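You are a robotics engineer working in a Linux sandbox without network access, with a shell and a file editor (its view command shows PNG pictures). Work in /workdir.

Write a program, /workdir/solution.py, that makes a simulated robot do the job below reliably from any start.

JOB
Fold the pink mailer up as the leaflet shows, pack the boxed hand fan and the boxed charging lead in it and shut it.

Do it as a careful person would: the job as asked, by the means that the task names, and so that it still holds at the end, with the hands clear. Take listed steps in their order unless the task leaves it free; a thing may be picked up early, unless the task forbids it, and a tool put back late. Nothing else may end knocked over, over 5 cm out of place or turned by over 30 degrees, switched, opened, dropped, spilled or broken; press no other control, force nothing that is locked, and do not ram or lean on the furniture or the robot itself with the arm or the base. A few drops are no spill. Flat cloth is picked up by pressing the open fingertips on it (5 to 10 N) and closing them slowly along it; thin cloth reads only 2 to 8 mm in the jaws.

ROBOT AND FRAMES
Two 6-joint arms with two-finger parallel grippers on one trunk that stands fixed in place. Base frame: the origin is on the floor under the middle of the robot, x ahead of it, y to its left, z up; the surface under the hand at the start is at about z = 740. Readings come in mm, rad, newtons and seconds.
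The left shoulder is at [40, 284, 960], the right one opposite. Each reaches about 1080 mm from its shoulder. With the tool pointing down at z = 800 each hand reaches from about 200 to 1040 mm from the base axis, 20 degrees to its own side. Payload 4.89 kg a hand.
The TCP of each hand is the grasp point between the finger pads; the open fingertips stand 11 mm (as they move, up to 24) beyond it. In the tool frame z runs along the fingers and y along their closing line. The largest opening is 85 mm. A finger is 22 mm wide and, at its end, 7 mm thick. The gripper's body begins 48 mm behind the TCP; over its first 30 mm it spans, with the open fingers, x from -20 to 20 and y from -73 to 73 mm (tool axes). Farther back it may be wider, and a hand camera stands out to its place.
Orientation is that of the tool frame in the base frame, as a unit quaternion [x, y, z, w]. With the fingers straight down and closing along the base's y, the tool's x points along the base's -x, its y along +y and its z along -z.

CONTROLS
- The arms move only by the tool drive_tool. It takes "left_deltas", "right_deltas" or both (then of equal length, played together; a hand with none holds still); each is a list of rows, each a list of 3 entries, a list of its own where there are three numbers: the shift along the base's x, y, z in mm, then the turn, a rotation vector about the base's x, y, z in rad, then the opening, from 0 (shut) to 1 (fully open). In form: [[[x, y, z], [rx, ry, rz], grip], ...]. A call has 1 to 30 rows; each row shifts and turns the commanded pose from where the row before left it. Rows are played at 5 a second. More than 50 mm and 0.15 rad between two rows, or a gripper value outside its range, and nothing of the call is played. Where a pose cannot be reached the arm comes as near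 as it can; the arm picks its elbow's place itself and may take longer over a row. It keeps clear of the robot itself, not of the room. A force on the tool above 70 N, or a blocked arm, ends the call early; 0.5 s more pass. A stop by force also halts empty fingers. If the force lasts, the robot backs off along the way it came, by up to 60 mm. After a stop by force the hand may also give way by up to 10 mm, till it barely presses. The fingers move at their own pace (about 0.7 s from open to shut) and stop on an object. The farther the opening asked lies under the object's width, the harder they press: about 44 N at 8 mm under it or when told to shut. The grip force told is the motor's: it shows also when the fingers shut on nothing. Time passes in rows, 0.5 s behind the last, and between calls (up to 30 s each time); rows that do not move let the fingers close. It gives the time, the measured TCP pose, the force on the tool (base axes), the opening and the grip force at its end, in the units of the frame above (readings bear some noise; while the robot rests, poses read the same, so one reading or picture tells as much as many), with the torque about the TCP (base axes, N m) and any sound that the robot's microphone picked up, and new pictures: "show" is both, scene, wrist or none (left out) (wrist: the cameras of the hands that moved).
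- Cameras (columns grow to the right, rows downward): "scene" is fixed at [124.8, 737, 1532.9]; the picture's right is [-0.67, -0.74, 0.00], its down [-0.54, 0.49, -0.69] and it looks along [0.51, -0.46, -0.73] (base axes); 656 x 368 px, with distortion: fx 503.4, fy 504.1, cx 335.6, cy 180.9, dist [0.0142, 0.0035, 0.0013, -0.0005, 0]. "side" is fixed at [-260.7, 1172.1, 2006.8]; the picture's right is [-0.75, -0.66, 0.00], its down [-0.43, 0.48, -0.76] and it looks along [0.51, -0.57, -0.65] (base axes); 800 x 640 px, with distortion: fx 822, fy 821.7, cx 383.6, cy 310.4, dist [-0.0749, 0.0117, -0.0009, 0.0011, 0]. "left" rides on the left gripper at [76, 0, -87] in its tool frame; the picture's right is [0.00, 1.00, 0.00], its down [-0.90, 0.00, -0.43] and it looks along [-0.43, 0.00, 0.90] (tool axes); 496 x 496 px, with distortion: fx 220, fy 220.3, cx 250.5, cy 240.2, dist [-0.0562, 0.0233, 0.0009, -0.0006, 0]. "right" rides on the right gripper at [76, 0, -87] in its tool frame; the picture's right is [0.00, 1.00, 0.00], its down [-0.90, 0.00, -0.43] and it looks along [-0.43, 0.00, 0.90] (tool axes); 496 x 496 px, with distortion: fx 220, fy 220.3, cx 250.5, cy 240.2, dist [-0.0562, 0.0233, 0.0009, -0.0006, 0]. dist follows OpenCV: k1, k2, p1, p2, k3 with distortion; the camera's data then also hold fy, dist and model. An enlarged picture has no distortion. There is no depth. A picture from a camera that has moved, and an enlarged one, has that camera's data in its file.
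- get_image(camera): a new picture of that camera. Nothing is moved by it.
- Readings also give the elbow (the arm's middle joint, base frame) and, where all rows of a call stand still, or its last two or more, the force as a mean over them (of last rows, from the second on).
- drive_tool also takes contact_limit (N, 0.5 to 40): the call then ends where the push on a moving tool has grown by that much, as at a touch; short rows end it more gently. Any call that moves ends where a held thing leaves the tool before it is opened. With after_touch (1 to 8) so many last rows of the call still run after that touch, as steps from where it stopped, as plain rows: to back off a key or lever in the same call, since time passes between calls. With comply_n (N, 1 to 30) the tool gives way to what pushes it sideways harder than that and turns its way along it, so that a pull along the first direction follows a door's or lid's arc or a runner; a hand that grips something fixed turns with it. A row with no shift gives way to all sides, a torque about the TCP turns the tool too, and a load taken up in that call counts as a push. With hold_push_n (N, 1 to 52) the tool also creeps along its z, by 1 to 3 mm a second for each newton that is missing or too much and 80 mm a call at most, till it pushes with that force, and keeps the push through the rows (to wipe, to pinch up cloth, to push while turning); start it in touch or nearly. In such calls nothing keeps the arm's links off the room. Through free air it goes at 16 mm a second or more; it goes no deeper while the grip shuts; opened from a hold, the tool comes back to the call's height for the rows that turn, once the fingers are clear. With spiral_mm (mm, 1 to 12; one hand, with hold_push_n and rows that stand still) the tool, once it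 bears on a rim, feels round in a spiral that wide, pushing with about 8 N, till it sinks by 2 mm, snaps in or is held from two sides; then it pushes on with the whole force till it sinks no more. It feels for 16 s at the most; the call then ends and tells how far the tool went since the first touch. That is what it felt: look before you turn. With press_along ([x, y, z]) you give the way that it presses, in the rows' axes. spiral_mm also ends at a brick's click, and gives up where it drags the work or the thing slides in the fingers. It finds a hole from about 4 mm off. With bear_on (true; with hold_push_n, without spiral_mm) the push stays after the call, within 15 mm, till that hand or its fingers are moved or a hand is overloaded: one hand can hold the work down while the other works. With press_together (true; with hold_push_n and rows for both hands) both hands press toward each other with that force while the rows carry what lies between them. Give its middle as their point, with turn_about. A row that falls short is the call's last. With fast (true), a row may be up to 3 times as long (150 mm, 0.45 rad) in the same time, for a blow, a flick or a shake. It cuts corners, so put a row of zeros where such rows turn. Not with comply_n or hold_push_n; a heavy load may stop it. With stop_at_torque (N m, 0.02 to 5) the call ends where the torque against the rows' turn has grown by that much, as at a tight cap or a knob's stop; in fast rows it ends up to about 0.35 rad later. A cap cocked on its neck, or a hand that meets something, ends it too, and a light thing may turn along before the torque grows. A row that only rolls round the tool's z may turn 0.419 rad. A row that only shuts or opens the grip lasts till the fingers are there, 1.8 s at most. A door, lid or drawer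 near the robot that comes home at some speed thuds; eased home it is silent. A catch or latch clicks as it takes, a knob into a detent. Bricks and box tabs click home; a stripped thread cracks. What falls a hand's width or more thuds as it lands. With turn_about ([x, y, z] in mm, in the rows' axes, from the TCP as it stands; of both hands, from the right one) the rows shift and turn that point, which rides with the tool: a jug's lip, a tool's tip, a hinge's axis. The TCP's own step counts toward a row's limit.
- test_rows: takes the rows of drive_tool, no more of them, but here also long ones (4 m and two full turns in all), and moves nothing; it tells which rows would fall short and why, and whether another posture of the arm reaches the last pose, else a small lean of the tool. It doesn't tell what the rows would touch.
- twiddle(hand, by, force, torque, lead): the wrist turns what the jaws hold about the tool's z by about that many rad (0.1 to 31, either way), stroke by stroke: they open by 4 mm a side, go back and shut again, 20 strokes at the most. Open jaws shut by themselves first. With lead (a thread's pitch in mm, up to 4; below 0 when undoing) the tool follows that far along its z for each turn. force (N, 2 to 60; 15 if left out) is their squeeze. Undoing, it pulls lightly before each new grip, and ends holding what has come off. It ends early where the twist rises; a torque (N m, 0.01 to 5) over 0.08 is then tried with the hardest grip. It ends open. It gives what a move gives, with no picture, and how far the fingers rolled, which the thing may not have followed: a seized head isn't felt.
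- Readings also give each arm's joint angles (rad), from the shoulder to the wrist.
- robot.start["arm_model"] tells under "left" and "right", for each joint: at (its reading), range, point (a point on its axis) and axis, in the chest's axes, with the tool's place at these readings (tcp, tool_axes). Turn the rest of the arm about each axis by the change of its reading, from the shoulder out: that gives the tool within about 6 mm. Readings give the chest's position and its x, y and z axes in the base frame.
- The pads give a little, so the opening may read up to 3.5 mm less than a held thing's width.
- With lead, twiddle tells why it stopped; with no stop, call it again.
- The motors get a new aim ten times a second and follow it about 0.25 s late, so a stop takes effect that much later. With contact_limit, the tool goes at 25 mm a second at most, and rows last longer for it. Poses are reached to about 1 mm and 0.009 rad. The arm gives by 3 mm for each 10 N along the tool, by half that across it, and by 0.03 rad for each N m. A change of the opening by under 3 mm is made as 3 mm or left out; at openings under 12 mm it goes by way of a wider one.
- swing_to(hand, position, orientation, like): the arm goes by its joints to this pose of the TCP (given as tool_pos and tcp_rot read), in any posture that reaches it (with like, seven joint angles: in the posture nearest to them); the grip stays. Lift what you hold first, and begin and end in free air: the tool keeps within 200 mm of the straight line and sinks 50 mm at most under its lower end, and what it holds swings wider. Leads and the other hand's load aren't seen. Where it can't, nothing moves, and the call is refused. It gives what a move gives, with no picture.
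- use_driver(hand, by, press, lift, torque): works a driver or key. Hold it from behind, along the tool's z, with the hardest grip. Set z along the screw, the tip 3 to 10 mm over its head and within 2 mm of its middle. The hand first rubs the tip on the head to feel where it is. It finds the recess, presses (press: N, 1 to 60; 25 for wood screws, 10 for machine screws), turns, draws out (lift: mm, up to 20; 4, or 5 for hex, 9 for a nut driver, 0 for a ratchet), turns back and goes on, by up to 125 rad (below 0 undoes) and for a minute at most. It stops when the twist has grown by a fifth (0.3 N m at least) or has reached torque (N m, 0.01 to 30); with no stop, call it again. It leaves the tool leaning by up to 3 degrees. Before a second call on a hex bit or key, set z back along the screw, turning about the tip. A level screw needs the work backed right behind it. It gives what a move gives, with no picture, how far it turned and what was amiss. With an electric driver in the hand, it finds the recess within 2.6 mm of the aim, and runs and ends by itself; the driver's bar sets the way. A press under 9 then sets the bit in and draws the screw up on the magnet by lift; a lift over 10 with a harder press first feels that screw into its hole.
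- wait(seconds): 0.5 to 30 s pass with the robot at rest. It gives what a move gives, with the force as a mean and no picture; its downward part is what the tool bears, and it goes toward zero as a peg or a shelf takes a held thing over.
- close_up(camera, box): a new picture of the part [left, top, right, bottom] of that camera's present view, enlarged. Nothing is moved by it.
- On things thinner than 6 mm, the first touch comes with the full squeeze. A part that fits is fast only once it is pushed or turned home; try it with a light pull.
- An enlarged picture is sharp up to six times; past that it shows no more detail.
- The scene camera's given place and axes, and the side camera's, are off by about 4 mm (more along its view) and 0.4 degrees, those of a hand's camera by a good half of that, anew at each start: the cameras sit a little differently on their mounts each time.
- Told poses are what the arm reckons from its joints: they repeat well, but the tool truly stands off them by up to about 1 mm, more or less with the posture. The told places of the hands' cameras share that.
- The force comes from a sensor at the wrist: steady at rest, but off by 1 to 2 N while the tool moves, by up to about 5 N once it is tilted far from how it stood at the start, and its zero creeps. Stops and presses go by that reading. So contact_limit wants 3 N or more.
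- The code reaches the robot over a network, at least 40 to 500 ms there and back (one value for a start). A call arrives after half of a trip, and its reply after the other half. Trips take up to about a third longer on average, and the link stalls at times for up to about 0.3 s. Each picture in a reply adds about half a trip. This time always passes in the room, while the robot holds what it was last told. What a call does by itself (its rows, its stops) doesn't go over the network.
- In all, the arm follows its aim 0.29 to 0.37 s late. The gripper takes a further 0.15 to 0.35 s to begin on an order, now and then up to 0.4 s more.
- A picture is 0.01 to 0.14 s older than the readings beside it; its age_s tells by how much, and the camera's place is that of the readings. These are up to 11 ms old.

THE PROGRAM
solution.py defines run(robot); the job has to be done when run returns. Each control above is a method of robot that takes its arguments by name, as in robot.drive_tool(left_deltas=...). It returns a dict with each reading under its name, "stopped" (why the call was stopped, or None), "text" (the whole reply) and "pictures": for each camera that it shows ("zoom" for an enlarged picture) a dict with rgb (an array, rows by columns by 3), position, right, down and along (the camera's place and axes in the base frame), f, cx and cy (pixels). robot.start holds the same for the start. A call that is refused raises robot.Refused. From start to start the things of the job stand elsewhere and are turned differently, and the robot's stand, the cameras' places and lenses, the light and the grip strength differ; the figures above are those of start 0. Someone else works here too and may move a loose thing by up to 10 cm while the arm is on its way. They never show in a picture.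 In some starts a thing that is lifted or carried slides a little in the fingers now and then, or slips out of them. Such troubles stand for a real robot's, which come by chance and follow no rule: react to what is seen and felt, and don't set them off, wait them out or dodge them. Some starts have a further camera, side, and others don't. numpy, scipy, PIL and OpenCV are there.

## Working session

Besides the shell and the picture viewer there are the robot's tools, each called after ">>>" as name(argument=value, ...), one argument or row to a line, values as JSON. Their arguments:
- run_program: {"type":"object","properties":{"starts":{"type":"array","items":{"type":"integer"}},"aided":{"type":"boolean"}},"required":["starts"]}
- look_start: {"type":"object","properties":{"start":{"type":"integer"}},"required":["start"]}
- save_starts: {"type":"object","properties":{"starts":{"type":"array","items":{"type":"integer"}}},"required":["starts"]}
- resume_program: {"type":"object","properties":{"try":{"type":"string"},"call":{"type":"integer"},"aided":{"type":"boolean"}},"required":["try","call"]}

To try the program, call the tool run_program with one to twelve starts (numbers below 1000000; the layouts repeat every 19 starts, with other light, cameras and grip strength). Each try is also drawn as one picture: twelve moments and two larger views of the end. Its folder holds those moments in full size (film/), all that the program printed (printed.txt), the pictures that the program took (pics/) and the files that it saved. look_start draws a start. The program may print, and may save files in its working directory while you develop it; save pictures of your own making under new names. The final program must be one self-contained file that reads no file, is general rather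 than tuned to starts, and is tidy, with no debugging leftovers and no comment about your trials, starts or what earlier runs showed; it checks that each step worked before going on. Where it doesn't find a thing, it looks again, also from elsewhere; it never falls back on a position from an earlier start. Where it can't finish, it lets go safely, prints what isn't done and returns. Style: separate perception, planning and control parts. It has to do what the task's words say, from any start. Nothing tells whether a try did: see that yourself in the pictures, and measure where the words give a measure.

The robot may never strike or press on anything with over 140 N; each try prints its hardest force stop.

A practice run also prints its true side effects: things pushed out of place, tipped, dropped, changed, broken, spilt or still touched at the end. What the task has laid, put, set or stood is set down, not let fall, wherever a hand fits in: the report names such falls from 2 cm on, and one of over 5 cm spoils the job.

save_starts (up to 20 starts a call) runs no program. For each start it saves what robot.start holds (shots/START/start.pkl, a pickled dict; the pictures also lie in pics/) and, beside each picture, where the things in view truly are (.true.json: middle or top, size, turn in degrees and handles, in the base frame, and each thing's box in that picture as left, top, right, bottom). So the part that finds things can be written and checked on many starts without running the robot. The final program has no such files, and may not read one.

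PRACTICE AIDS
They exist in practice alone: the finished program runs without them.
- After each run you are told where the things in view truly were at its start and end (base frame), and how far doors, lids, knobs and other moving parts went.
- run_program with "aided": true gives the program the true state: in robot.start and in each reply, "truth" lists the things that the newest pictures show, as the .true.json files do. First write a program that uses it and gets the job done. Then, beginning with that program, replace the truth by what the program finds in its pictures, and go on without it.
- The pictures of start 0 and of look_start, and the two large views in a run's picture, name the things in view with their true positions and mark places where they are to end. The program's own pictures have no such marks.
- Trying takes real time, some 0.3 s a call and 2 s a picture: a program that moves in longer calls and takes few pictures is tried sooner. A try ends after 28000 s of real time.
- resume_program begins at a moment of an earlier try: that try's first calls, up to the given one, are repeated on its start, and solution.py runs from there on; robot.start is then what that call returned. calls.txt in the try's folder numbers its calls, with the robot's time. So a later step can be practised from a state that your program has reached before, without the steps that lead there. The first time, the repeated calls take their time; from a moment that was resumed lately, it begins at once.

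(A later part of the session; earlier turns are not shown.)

```bash
cd /workdir/dev; head -c 29000 f/p3.py
```

```text
# ================================================================================================
# Control
# ================================================================================================

ATTEMPTS = 3
BUMP = 10.0             # newtons: a hand has met something on its way
MOVED = 12.0            # a mailer that is this far from its last place has been moved
CARRY_HEIGHT = 100.0
LOOKOUTS = ((0, 0), (-120, 0), (90, 60), (0, -130))


class Failure(Exception):
    """A step that could not be done."""


class Arms:
    """Drives the hands through targets, and keeps the last readings and the commanded poses."""

    def __init__(self, robot):
        self.robot, self.reply, self.clicks = robot, robot.start, 0
        self.aim = {side: self.measured(side, min(1.0, self.gap(side) / JAW)) for side in SIDES}

    def reading(self, side, name):
        return np.array(self.reply[f"{NAME[side]}_{name}"], float)

    def measured(self, side, grip):
        axes = Rotation.from_quat(self.reading(side, "tcp_rot")).as_matrix()
        return Target(self.reading(side, "tool_pos"), axes, grip)

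    def force(self, side):
        return self.reading(side, "wrist_force")

    def gap(self, side):
        return max(0.0, float(self.reading(side, "finger_gap")))

    def note(self, reply):
        self.reply = reply
        self.clicks += str(reply.get("heard")).count("click")

    def wait(self, seconds):
        self.note(self.robot.wait(seconds=seconds))

    def settle(self, side):
        """Takes a free hand's measured pose for the commanded one, which bearing down leaves unknown."""
        self.wait(0.5)
        self.aim[side] = self.measured(side, self.aim[side].grip)

    def rows(self, paths, step, swing):
        """Targets for each row, so that the hands pass their own targets together."""
        rows, last = [], self.aim
        for index in range(max(map(len, paths.values()))):
            goals = {side: path[min(index, len(path) - 1)] for side, path in paths.items()}
            moves = {side: self.between(last[side], goal) for side, goal in goals.items()}
            count = max(int(max(np.linalg.norm(shift) / step, np.linalg.norm(twist) / swing)) + 1
                        for shift, twist in moves.values())
            for part in np.arange(1, count + 1) / count:
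                rows.append({side: Target(last[side].position + part * shift,
                                          Rotation.from_rotvec(part * twist).as_matrix() @ last[side].axes,
                                          goals[side].grip) for side, (shift, twist) in moves.items()})
            last = goals
        return rows

    def remainder(self, rows, stopped_in):
        """The paths still to go after a stop; the hands may have been a few rows behind."""
        def distance(index):
            return sum(np.linalg.norm(self.between(self.aim[side], goal)[0]) for side, goal in rows[index].items())

        nearest = min(range(len(rows))[:stopped_in][:-5:-1], key=distance)
        return {side: [row[side] for row in rows[nearest:]] for side in rows[0]}

    @staticmethod
    def between(start, end):
        return end.position - start.position, Rotation.from_matrix(end.axes @ start.axes.T).as_rotvec()

    def send(self, rows, options):
        deltas = {f"{NAME[side]}_deltas": [] for side in rows[0]}
        for row in rows:
            for side, target in row.items():
                shift, twist = self.between(self.aim[side], target)
                deltas[f"{NAME[side]}_deltas"].append([shift.tolist(), twist.tolist(), float(target.grip)])
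                self.aim[side] = target
        self.note(self.robot.drive_tool(**deltas, **options))
        for side in rows[0]:
            measured = self.measured(side, self.aim[side].grip)
            if self.reply["stopped"] or "hold_push_n" in options:
                self.aim[side] = measured
            elif "out of reach" in self.reply["text"] and np.linalg.norm(measured.position - self.aim[side].position) > 8:
                raise Failure(f"the {NAME[side]} hand can't reach its target")
        return self.reply["stopped"] or ""

    def play(self, paths, step=40.0, swing=0.12, carrying=False, **options):
        """Drives the hands along their paths. Returns False if a touch or a lost load ended them early."""
        rows, slips = self.rows(paths, step, swing), 0
        while rows:
            stop = self.send(rows[:30], options)
            if not stop:
                rows = rows[30:]
            elif "held thing" in stop and not carrying and slips < 5:
                # A panel that was only being pushed has come off a finger.
                slips += 1
                rows = self.rows(self.remainder(rows, int(re.search(r"row (\d+)", stop)[1])), step, swing)
            elif "held thing" in stop and carrying or "contact_limit" in options and "its limit" not in stop:
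                return False
            else:
                raise Failure(stop)
        return True

    def go(self, side, *targets, **options):
        return self.play({side: targets}, **options)

    def rise(self, side, height):
        self.go(side, shifted(self.aim[side], UP * height), step=20)

    def grip(self, grip, *sides, rows=5):
        self.play({side: [self.aim[side]._replace(grip=grip)] * rows for side in sides})

    def bear_down(self, side):
        self.go(side, *[self.aim[side]] * 5, hold_push_n=35, bear_on=True, press_along=[0, 0, -1])


class Cell:
    """The robot with what it knows of its table: the mailer's state, the goods and the free room."""

    def __init__(self, robot):
        self.robot, self.arms = robot, Arms(robot)
        self.mounts, self.gains = {side: np.zeros(6) for side in SIDES}, {}
        self.mailer, self.goods, self.room = None, {}, None
        self.busy = set()   # the hands that are holding something

    @property
    def box(self):
        return Frame.of(self.mailer)

    def views(self, *sides):
        self.arms.wait(0.5)
        pictures = {side: self.robot.get_image(camera=NAME[side])["pictures"][NAME[side]] for side in sides or SIDES}
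        return [View(picture, self.mounts[side], self.gains.setdefault(side, white_balance(picture)))
                for side, picture in pictures.items()]

    def expect(self, folds):
        self.mailer = {**self.mailer, **folds}

    def look(self, *checked, sides=SIDES):
        """Updates the mailer's place, and the named folds. Returns how far its place had changed."""
        loose = {name: 3.0 for name in MAILER.rest
                 if self.mailer[name] and name.endswith(("front", "back", "lid", "tuck", "ear"))}
        loose.update(dict.fromkeys(checked, 6.0))
        for _ in range(ATTEMPTS):
            views = self.views(*sides)
            state = scan_folds(MAILER, self.mailer, views, checked)
            fit = refine(MAILER, state, {"x": 4, "y": 4, "yaw": 2, **loose}, views)
            if not fit.convincing:
                state = scan_folds(MAILER, locate(MAILER, self.mailer, views, 128, 36).state, views, checked)
                fit = refine(MAILER, state, {"x": 4, "y": 4, "yaw": 2, **loose}, views)
            if fit.convincing:
                before = self.box
                self.expect({name: fit.state[name] for name in PLACE + checked})
                corners = zone(-HALF_X, HALF_X, -HALF_Y, HALF_Y)
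                return np.linalg.norm(self.box.point(corners) - before.point(corners), axis=1).max()
            for side in set(sides) - self.busy:
                self.arms.go(side, within_reach(side, shifted(self.arms.aim[side], UP * 50)))
        raise Failure("the mailer can't be made out in the pictures")

    def approach(self, side, hover, *checked):
        """Takes a hand to `hover(box)`, and after the mailer if that has been moved meanwhile."""
        for _ in range(ATTEMPTS):
            self.arms.go(side, within_reach(side, hover(self.box)))
            if self.look(*checked) < MOVED:
                return
        raise Failure("the mailer doesn't stay in place")


def survey(cell):
    """Finds the blank and the goods, maps the table and calibrates the hand cameras on the blank."""
    for offset in LOOKOUTS + LOOKOUTS[:1]:
        cell.arms.play({side: [overview(side, offset)] for side in SIDES})
        high = cell.views()
        first = find(MAILER, high, SQUARE_YAW, 72)
        if first is None:
            continue
        square = Frame.of({**first.state, "yaw": SQUARE_YAW})
        cell.arms.play({side: [within_reach(side, tips_at(square, [side * 140, 40, 170], jaws_along_y(side), 1))]
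                        for side in SIDES})
        low = cell.views()
        second = locate(MAILER, first.state, low, 24, 6)
        if not second.convincing or np.hypot(*(second.state[k] - first.state[k] for k in "xy")) > 14:
            continue
        cell.mailer = refine(MAILER, second.state, {"x": 20, "y": 20, "yaw": 5}, high + low, calibrate=True).state
        fits = {carton: find(carton, [high[1].tell_cartons(cell.mailer)], 0, 90) for carton in (FAN, LEAD)}
        cell.goods = {carton: fit.state for carton, fit in fits.items() if fit}
        cell.room = Room(high, {MAILER: cell.mailer, **cell.goods})
        return
    raise Failure("the flat mailer was not found")


def hold_down(cell, side, spot, axes):
    """Presses the open fingertips on a spot of the blank, and leaves them pressing."""
    arms, was_loose = cell.arms, not cell.busy
    for _ in range(ATTEMPTS):
        cell.approach(side, lambda box: tips_at(box, [*spot, 70], axes, 1))
        low = tips_at(cell.box, [*spot, 5 + 11 * abs(axes[2, 0])], axes, 1)
        if arms.go(side, low, contact_limit=BUMP):
            arms.bear_down(side)
            cell.busy.add(side)
            if arms.force(side)[2] > 20 and not (was_loose and cell.look() > MOVED):
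                return
        let_go(cell, side)
    raise Failure(f"the {NAME[side]} hand doesn't bear on the blank")


def hold_side_flap(cell, side):
    hold_down(cell, side, (side * 215, 0), jaws_along_y(side, 20))


def let_go(cell, side):
    """Takes a hand that presses or pinches straight up off the mailer."""
    if cell.arms.aim[side].grip < 0.4:
        cell.arms.grip(0.4, side)
    cell.arms.rise(side, TABLE_Z + 115 - cell.arms.aim[side].position[2])
    cell.arms.settle(side)
    cell.busy.discard(side)


def pinch(cell, thickness, *sides):
    """Shuts the fingers. Returns whether each hand now holds card of about that thickness."""
    cell.arms.grip(0, *sides, rows=6)
    return all(abs(cell.arms.gap(side) - thickness) < 2 for side in sides)


def slide(cell, site, spot, axes, thickness):
    """Slides the mailer to where the next stage has room, the left hand pinching a wall at the spot."""
    clearance = cell.room.clearance(cell.goods)
    goal = choose_place(site, cell.mailer, cell.room.edge, clearance)
    for _ in range(ATTEMPTS + 1):
        if all(abs(cell.mailer[name] - goal[name]) < limit for name, limit in zip(PLACE, (6, 8, 3))):
            return
        cell.approach(LEFT, lambda box: tips_at(box, [*spot, 110], axes, 0.6))
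        astride = tips_at(cell.box, [*spot, 48], axes, 0)._replace(grip=0.6)
        if cell.arms.go(LEFT, astride, contact_limit=BUMP) and pinch(cell, thickness, LEFT):
            places = [cell.mailer, *plan_slide(cell.mailer, goal, clearance)]
            way = [tips_at(Frame.of(place), [*spot, 50], axes, 0) for place in places]
            cell.arms.go(LEFT, *way, shifted(way[-1], -2 * UP), step=15, swing=0.06, carrying=True)
            box = Frame(*cell.arms.aim[LEFT][:2]) @ Frame(*way[0][:2]).inverse() @ cell.box
            cell.expect(dict(zip(PLACE, (*box.origin[:2], box.yaw))))
        let_go(cell, LEFT)
        cell.look()
    raise Failure("the mailer could not be slid to a free place")


# ---- Folding -----------------------------------------------------------------------------------


def pry(cell, side, edge, outward, camera, arc, raised=0.0):
    """Kinks up a free edge of the blank, by a fingertip's friction on it, so that a finger fits under.

    `arc` lists how the edge moves as it rises: (outward, up). The finger feels for the table and
    works `raised` above that touch. It ends low beside the edge.
    """
    arms, outward = cell.arms, np.array(outward, float)
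    axes = pointing(outward * sin(3) + UP * cos(3), camera)

    def finger(out, height):
        return tips_at(cell.box, edge + outward * out + UP * height, axes, 1, outward)

    cell.approach(side, lambda box: finger(7, 90))
    arms.go(side, finger(7, 10), finger(7, 4))
    for _ in range(ATTEMPTS):
        arms.go(side, finger(7, -4), step=0.5, contact_limit=3)
        touch = arms.aim[side].position[2] - finger(7, 0).position[2]
        if touch < 1.8:
            break
    level = touch - 0.7 + raised
    free = arms.force(side)
    arms.go(side, finger(6, level), finger(-2, level), step=2)
    push = (arms.force(side) - free) @ cell.box.axes @ outward
    depth = 2 + np.clip((13 - push) / 3, 0, 4)
    arms.go(side, finger(-depth, level))
    arms.go(side, *[finger(out - depth, level + 0.4 + up) for out, up in arc])
    arms.go(side, finger(8, arc[-1][1] + 4), finger(8, 10), finger(7, 4))


def edge_arc(links, top):
    """How a finger that presses on the end of a chain of panels moves as they bend evenly up to an angle."""
    arc = []
    for angle in np.linspace(0, top, 7)[1:]:
        angles = angle * np.arange(1, len(links) + 1) / len(links)
        arc.append((np.dot(links, cos(angles)) - sum(links) + CARD / 2 * sin(angle) + 3 * (1 - cos(angle)),
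                    np.dot(links, sin(angles)) + CARD / 2 * (1 - cos(angle)) - 3 * sin(angle)))
    return arc


def under_wall(end, x, angle, radius, drop=0.0):
    """A point on the outer face of the front (-1) or back (+1) wall, or of what goes on from it."""
    return [x, end * (HALF_Y + radius * cos(angle) + CARD / 2 * sin(angle)),
            radius * sin(angle) + CARD / 2 * (1 - cos(angle)) - drop]


def fold_front_wall(cell):
    """Lifts the front wall and bends it far over, so that it springs back to upright."""
    arms, spot = cell.arms, (50, 80)

    def finger(angle, radius=58, drop=0.0):
        axes = pointing([0, -sin(3), cos(3)], [-1, 0, 0])
        return tips_at(cell.box, under_wall(-1, -40, angle, radius, drop), axes, 1, FRONTWARD)

    arms.go(LEFT, perch(cell.box, LEFT))
    hold_down(cell, RIGHT, spot, holding_axes(cell.box, spot))
    bend = 155
    for attempt in range(2 * ATTEMPTS):
        if cell.mailer["front"] < 20:
            # Beyond the table's edge it is the other finger that touches, on the card and too low.
            raised = 1.5 * (attempt % 2)
            pry(cell, LEFT, [-40, -140.5, 0], FRONTWARD, [-1, 0, 0], edge_arc([74], 45), raised)
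            lift = [finger(angle, 72, 12) for angle in (12, 12, 22, 33, 45)] + [finger(60, 73, 14), finger(75, 74, 17)]
        else:
            start = min(cell.mailer["front"] - 12, 75)
            lift = [shifted(finger(start, 84), UP * 80), finger(start, 84, 25), finger(75, 74, 17)]
            bend += 2 * (cell.mailer["front"] > 75)
        arms.go(LEFT, *lift, finger(90, 55), *[finger(angle) for angle in (105, 120, 130, 137, 145, bend)])
        arms.wait(8)
        arms.go(LEFT, *[finger(angle) for angle in (135, 120, 105, 90, 75)], shifted(finger(75), UP * 50),
                perch(cell.box, LEFT))
        cell.expect({"front": 88, "left front ear": -16, "right front ear": -16})
        cell.look("front")
        if cell.mailer["front"] > 84:
            let_go(cell, RIGHT)
            arms.go(RIGHT, within_reach(RIGHT, tips_at(cell.box, [270, 0, 190], jaws_along_y(RIGHT, 10), 1)))
            return
    raise Failure("the front wall doesn't stand up")


def fold_back_wall(cell):
    """Lifts the back wall by the lid and bends it far over, so that it springs back to upright."""
    arms, x = cell.arms, LID_LIFT_X

    def finger(angle, radius=58, drop=0.0, tilt=40, grip=0):
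        axes = pointing([0, sin(tilt), cos(tilt)], [-1, 0, 0])
        return tips_at(cell.box, under_wall(1, x, angle, radius, drop), axes, grip, -FRONTWARD)

    def round_the_wing():
        return [tips_at(cell.box, [-200, 125, 130], pointing([0, sin(30), cos(30)], [-1, 0, 0]), 0),
                tips_at(cell.box, [-215, 90, 190], jaws_along_y(LEFT), 0),
                tips_at(cell.box, [-205, -35, 190], jaws_along_y(LEFT), 0)]

    hold_side_flap(cell, RIGHT)
    bend = 156
    for _ in range(ATTEMPTS + 1):
        if cell.mailer["back"] < 15:
            arc = [(-0.5, 6), (-3, 20), (-7.5, 38), (-14, 56), (-21.5, 73), (-26, 76)]
            pry(cell, LEFT, [x, 340, 0], -FRONTWARD, [-1, 0, 0], arc)
            arms.go(LEFT, finger(0, 280, -2, 3, 1))
            arms.go(LEFT, finger(0, 271.5, -1, 3, 1), step=3)
            lift = [(4, 269, 5), (9, 268, 7), (15, 267, 7), (22, 267, 7), (30, 267, 7), (38, 268, 8), (46, 269, 10),
                    (55, 270, 13), (65, 271, 16), (75, 271, 20), (85, 271, 20), (95, 271, 20), (105, 250, 0), (115, 240, 0)]
            arms.go(LEFT, *[finger(*point, tilt=3, grip=1) for point in lift], finger(125, 245, tilt=20, grip=1), step=30)
            arms.go(LEFT, *[finger(135, 245, grip=grip) for grip in (1, 0.75, 0.5, 0.25, 0, 0)])
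            arms.go(LEFT, finger(131, 160), finger(127, 90), finger(127))
        else:
            start = min(cell.mailer["back"] - 15, 70)
            arms.go(LEFT, *round_the_wing()[::-1], *[finger(angle) for angle in np.linspace(start, 127, 6)])
            bend += 2 * (cell.mailer["back"] > 75)
        arms.go(LEFT, *[finger(angle) for angle in (135, 140, 145, 151, bend)])
        arms.wait(8)
        arms.go(LEFT, *[finger(angle) for angle in (130, 115, 100, 85, 70)])
        arms.go(LEFT, *round_the_wing(), perch(cell.box, LEFT))
        cell.expect({"back": 90, "lid": 6, "tuck": 12, "left back ear": -16, "right back ear": -16})
        cell.look("back", "lid", "front")
        if cell.mailer["back"] > 84:
            return
    raise Failure("the back wall doesn't stand up")


def fold_ears(cell, side):
    """Pushes both ears of a side round, then sweeps them far in, so that they spring back to square."""
    arms = cell.arms
    ears = [f"{NAME[side]} {end} ear" for end in ("back", "front")]
    sweeping = pointing([side * sin(10), -sin(8), 1], [side, 0, 0])

    def poke(x, y, z=15):
        return tips_at(cell.box, [side * x, y, z], jaws_along_y(side, 42), 0)

    def sweep(x, y=4, z=42, grip=0.86):
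        return tips_at(cell.box, [side * x, y, z], sweeping, grip)

    for _ in range(ATTEMPTS):
        arms.go(side, tips_at(cell.box, [side * 225, -20, 110], jaws_along_y(side, 30), 0))
        for end, ear in zip((1, -1), ears):
            if cell.mailer[ear] < 55:
                arms.go(side, poke(215, end * 110, 55), poke(195, end * 122, 40), poke(150, end * 122))
                arms.go(side, *[poke(x, end * y) for x, y in
                                ((152, 68), (148, 42), (138, 30), (125, 24), (110, 22), (92, 20))], step=16)
                arms.go(side, poke(140, end * 10, 20), poke(195, end * 5, 40))
        arms.go(side, *[sweep(200)] * 4)
        arms.go(side, sweep(58), step=10)
        arms.wait(6)
        arms.grip(0, side)
        arms.go(side, sweep(58, -20, 110, 0), perch(cell.box, side)._replace(grip=0))
        cell.expect(dict.fromkeys(ears, 90))
        cell.look("back", "lid", "front", *ears)
        if all(cell.mailer[ear] > 60 for ear in ears):
            cell.expect(dict.fromkeys(ears, 90))
            return
    raise Failure(f"the {NAME[side]} ears don't stay in")


def square_walls(cell):
    """Pushes the front wall upright, and pulls the back wall upright by a wing while leaning the lid back."""
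    arms = cell.arms
    nudging = pointing([sin(10), -sin(25), 1], [1, 0, 0])

    def nudge(x, y, z):
        return tips_at(cell.box, [x, y, z], nudging, 0)

    def wing(back, lid, grip, away=0.0):
        return tips_at(lid_frame(cell.box, back, lid), [130 + away, 0, 74 + away], jaws_along_y(RIGHT, 45), grip)

    for _ in range(ATTEMPTS):
        arms.go(RIGHT, nudge(95, -115, 110), nudge(60, -115, 50))
        arms.go(RIGHT, nudge(60, -75, 50), step=10)
        arms.go(RIGHT, nudge(60, -95, 50), nudge(95, -115, 110))
        back, lid = cell.mailer["back"], cell.mailer["lid"]
        arms.go(RIGHT, tips_at(cell.box, [215, -30, 190], jaws_along_y(RIGHT, 30), 1),
                wing(back, lid, 1, 70), wing(back, lid, 1, 10))
        arms.go(RIGHT, *[wing(85 + (back - 85) * grip, lid, grip) for grip in (0.7, 0.4, 0.2, 0)])
        if pinch(cell, CARD, RIGHT):
            arms.go(RIGHT, wing(89, 0, 0), wing(90, -15, 0), wing(90, -28, 0), step=8)
            arms.wait(5)
            arms.go(RIGHT, wing(91, -6, 0))
        arms.grip(0.6, RIGHT)
        arms.go(RIGHT, wing(91, -6, 0.6, 70), perch(cell.box, RIGHT, along_x=True))
        cell.expect({"front": 88, "back": 88, "lid": -6})
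        cell.look("back", "lid", "front")
        if min(cell.mailer["front"], cell.mailer["back"]) > 83 and cell.mailer["lid"] < 3:
            return
    raise Failure("the front and back walls don't stand square")


def fold_all_ears(cell):
    fold_ears(cell, LEFT)
    hold_side_flap(cell, LEFT)
    let_go(cell, RIGHT)
    fold_ears(cell, RIGHT)
    square_walls(cell)


def lift_side_flap(cell, side):
    """Lifts a side flap past upright and lets it spring back, so that a finger fits behind it."""
    def finger(angle, drop, tilt=3, grip=1.0):
        point = [side * (HALF_X + 146 * cos(angle)), 0, CARD / 2 + 146 * sin(angle) - drop]
        return tips_at(cell.box, point, jaws_along_x(side, tilt), grip, [side, 0, 0])

    pry(cell, side, [side * 262, 0, 0], [side, 0, 0], FRONTWARD, edge_arc([RIM, 72], 54))
    cell.arms.go(side, *[finger(angle, 15) for angle in (8, 14, 20, 30, 40, 50)], finger(60, 18, 3, 0.8),
                 finger(70, 18, 3, 0.7), finger(80, 20, 6, 0.6), finger(90, 20, 9, 0.5), finger(100, 20, 12, 0.5))
    cell.arms.go(side, *[finger(angle, 16, 12, 0.5) for angle in (90, 75, 60, 45)])


def roll_side_flap(cell, side, folds):
    """Pushes the flap up with the back of one finger and rolls its end in, the other finger outside.

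    The finger strokes toward the free edge as it rolls, which bends the rim's first crease too.
    """
    def finger(wall, rim, inner, tilt, along, grip=0.7, off=CARD / 2):
        angle = wall + rim + inner
        x = HALF_X + SIDE_WALL * cos(wall) + RIM * cos(wall + rim) + along * cos(angle) + off * sin(angle)
        z = CARD / 2 + SIDE_WALL * sin(wall) + RIM * sin(wall + rim) + along * sin(angle) - off * cos(angle)
        return tips_at(cell.box, [side * x, -4, max(z, 62 if wall < 80 else 0)], jaws_along_x(side, tilt), grip,
                       [-side, 0, 0], behind=5)

    beyond = finger(*folds, 45, 105, off=15)
    cell.arms.go(side, shifted(beyond, UP * 40), beyond, finger(*folds, 45, 50, off=12))
    for stages in ([(55, 10, 25, 35, 46), (75, 12, 26, 30, 36), (88, 22, 30, 30, 38)],
                   [(91, 42, 34, 30, 44), (91, 62, 38, 25, 49), (91, 85, 42, 12, 52, 0.6)]):
        cell.arms.go(side, *[finger(*stage) for stage in stages], step=15)


def lock_side_wall(cell, side):
    """Squeezes the rolled wall together and presses its tabs into their slots. True if they click.

    It presses first with a light squeeze, which keeps the tabs over the slots, and then with none.
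    """
    arms, box, clicks = cell.arms, cell.box, cell.arms.clicks
    lowering = ((42, 0.5), (34, 0.42), (24, 0.42), (14, 0.42))
    arms.go(side, *[outside_wall(box, side, *stage) for stage in lowering for _ in range(2)])
    arms.go(side, *[outside_wall(box, side, 14, grip) for grip in (0.32, 0.22, 0.14) for _ in range(3)])
    for grip in (0, 0.095):
        arms.go(side, *[astride_wall(box, side, 14, grip)] * 4)
    for grip in (0.095, 0.135):
        for height in range(4, -18, -3):
            arms.go(side, *[astride_wall(box, side, height, grip)] * 2)
            if arms.force(side)[2] > (24 if arms.clicks > clicks else 38):
                break
    arms.wait(4)
    arms.grip(0.25, side, rows=4)
    arms.go(side, astride_wall(box, side, 20, 0.25))
    return arms.clicks > clicks


def fold_side_wall(cell, side):
    """Raises, rolls over and locks one side wall. The hand ends pinching it."""
    arms, panels = cell.arms, [f"{NAME[side]} {part}" for part in ("wall", "rim", "inner")]

    def wall_angle(*expected):
        arms.go(side, perch(cell.box, side, along_x=True))
        cell.expect(dict(zip(panels, expected)))
        cell.look(panels[0], panels[2])
        return cell.mailer[panels[0]]

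    for _ in range(ATTEMPTS + 2):
        lift_side_flap(cell, side)
        if wall_angle(35, 2, 16) > 22:
            break
    else:
        raise Failure(f"the {NAME[side]} side flap could not be lifted")
    roll_side_flap(cell, side, [cell.mailer[name] for name in panels])
    stays_up = False
    for _ in range(ATTEMPTS):
        if (lock_side_wall(cell, side) or stays_up) and pinch(cell, RIM + CARD, side):
            cell.expect({**dict.fromkeys(panels, 90), "front": 89, "back": 89})
            cell.busy.add(side)
            return
        way_out = ((30, 0.42), (48, 0.6, 20), (52, 0.8, 30), (55, 1, 35), (45, 1, 35, 105), (120, 1, 35, 105))
        arms.go(side, *[outside_wall(cell.box, side, *stage) for stage in way_out], step=20, swing=0.06)
        stays_up = wall_angle(45, 50, 60) > 80
        arms.go(side, *[outside_wall(cell.box, side, *stage) for stage in way_out[:0:-1]], step=20, swing=0.06)
    raise Failure(f"the {NAME[side]} side wall doesn't lock")


def fold_side_walls(cell):
    fold_side_wall(cell, RIGHT)
    let_go(cell, LEFT)
    cell.arms.go(LEFT, tips_at(cell.box, [-235, -10, 110], jaws_along_y(LEFT), 1))
    fold_side_wall(cell, LEFT)
    for side in SIDES:
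        let_go(cell, side)
    cell.arms.play({side: [perch(cell.box, side, along_x=True)] for side in SIDES})
    cell.look("lid")


# ---- Packing -----------------------------------------------------------------------------------


def travel(cell, target, **options):
    """Takes the right hand to a target, round the open lid."""
    return cell.arms.go(RIGHT, *round_the_lid(cell.box, cell.arms.aim[RIGHT], target), **options)


def carton_views(cell, *sides):
    return [view.tell_cartons(cell.mailer) for view in cell.views(*sides)]


def sight_carton(cell, carton):
    """Looks for a carton from high up."""
    for offset in LOOKOUTS:
        travel(cell, overview(RIGHT, offset))
        fit = find(carton, carton_views(cell, RIGHT), 0, 90) or find(carton, carton_views(cell, LEFT), 0, 90)
        if fit:
            cell.goods[carton] = fit.state
            return
    raise Failure(f"the {carton.name} was not found")


def inspect_carton(cell, carton):
    """Finds out how a carton lies, by looking at it from two sides. Returns its state."""
    for _ in range(ATTEMPTS + 1):
        middle, views = Frame.of(cell.goods[carton]).origin, []
        for target in viewpoints(cell.box, middle):
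            travel(cell, target)
            views += carton_views(cell, RIGHT)
        fit = locate_tumbled(carton, middle, views)
        if fit.convincing:
            cell.goods[carton] = fit.state
            return fit.state
        sight_carton(cell, carton)
    raise Failure(f"the {carton.name} can't be made out in the pictures")


def pick_up(cell, carton, grasp):
    """Grips a carton, if it still lies where it did, and lifts it. Returns whether it came along."""
    arms, state = cell.arms, cell.goods[carton]
    target = holding(grasp, grasp.seat, grasp.opening)
    near = shifted(target, -25 * target.axes[:, 2])
    travel(cell, upright_over(near, 100))
    fit = refine(carton, state, dict.fromkeys(PLACE, 2), carton_views(cell, RIGHT), (4, 3))
    if not fit.convincing or np.abs(carton.corners(fit.state) - carton.corners(state)).max() > 8:
        return False
    arms.go(RIGHT, shifted(near, UP * 25))
    if not arms.go(RIGHT, near, target, contact_limit=8):
        return False
    arms.grip(0, RIGHT, rows=7)
    x, y, _ = grasp.seat.origin
    seat = Frame.of({"x": x, "y": y, "z": CARRY_HEIGHT, "yaw": grasp.seat.yaw})
    x, y, _ = cell.box.local(seat.origin)
    if abs(x) < HALF_X and abs(y) < HALF_Y:
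        seat = cell.box @ Frame([x, -8, CARRY_HEIGHT])
    return carry(cell, carton, within_reach(RIGHT, holding(grasp, seat)), step=20)


def carry(cell, carton, *targets, **options):
    """Moves the carton in the right hand, noting where it gets to. Returns whether it is still held."""
    arms = cell.arms
    gap = arms.gap(RIGHT)
    if gap < carton.size.min() - 4:
        return False
    arms.go(RIGHT, *targets, carrying=True, **options)
    cell.goods[carton] = {**cell.goods[carton], **dict(zip("xy", arms.aim[RIGHT].position))}
    return "held thing" not in str(arms.reply["stopped"]) and arms.gap(RIGHT) > gap - 4


de
```

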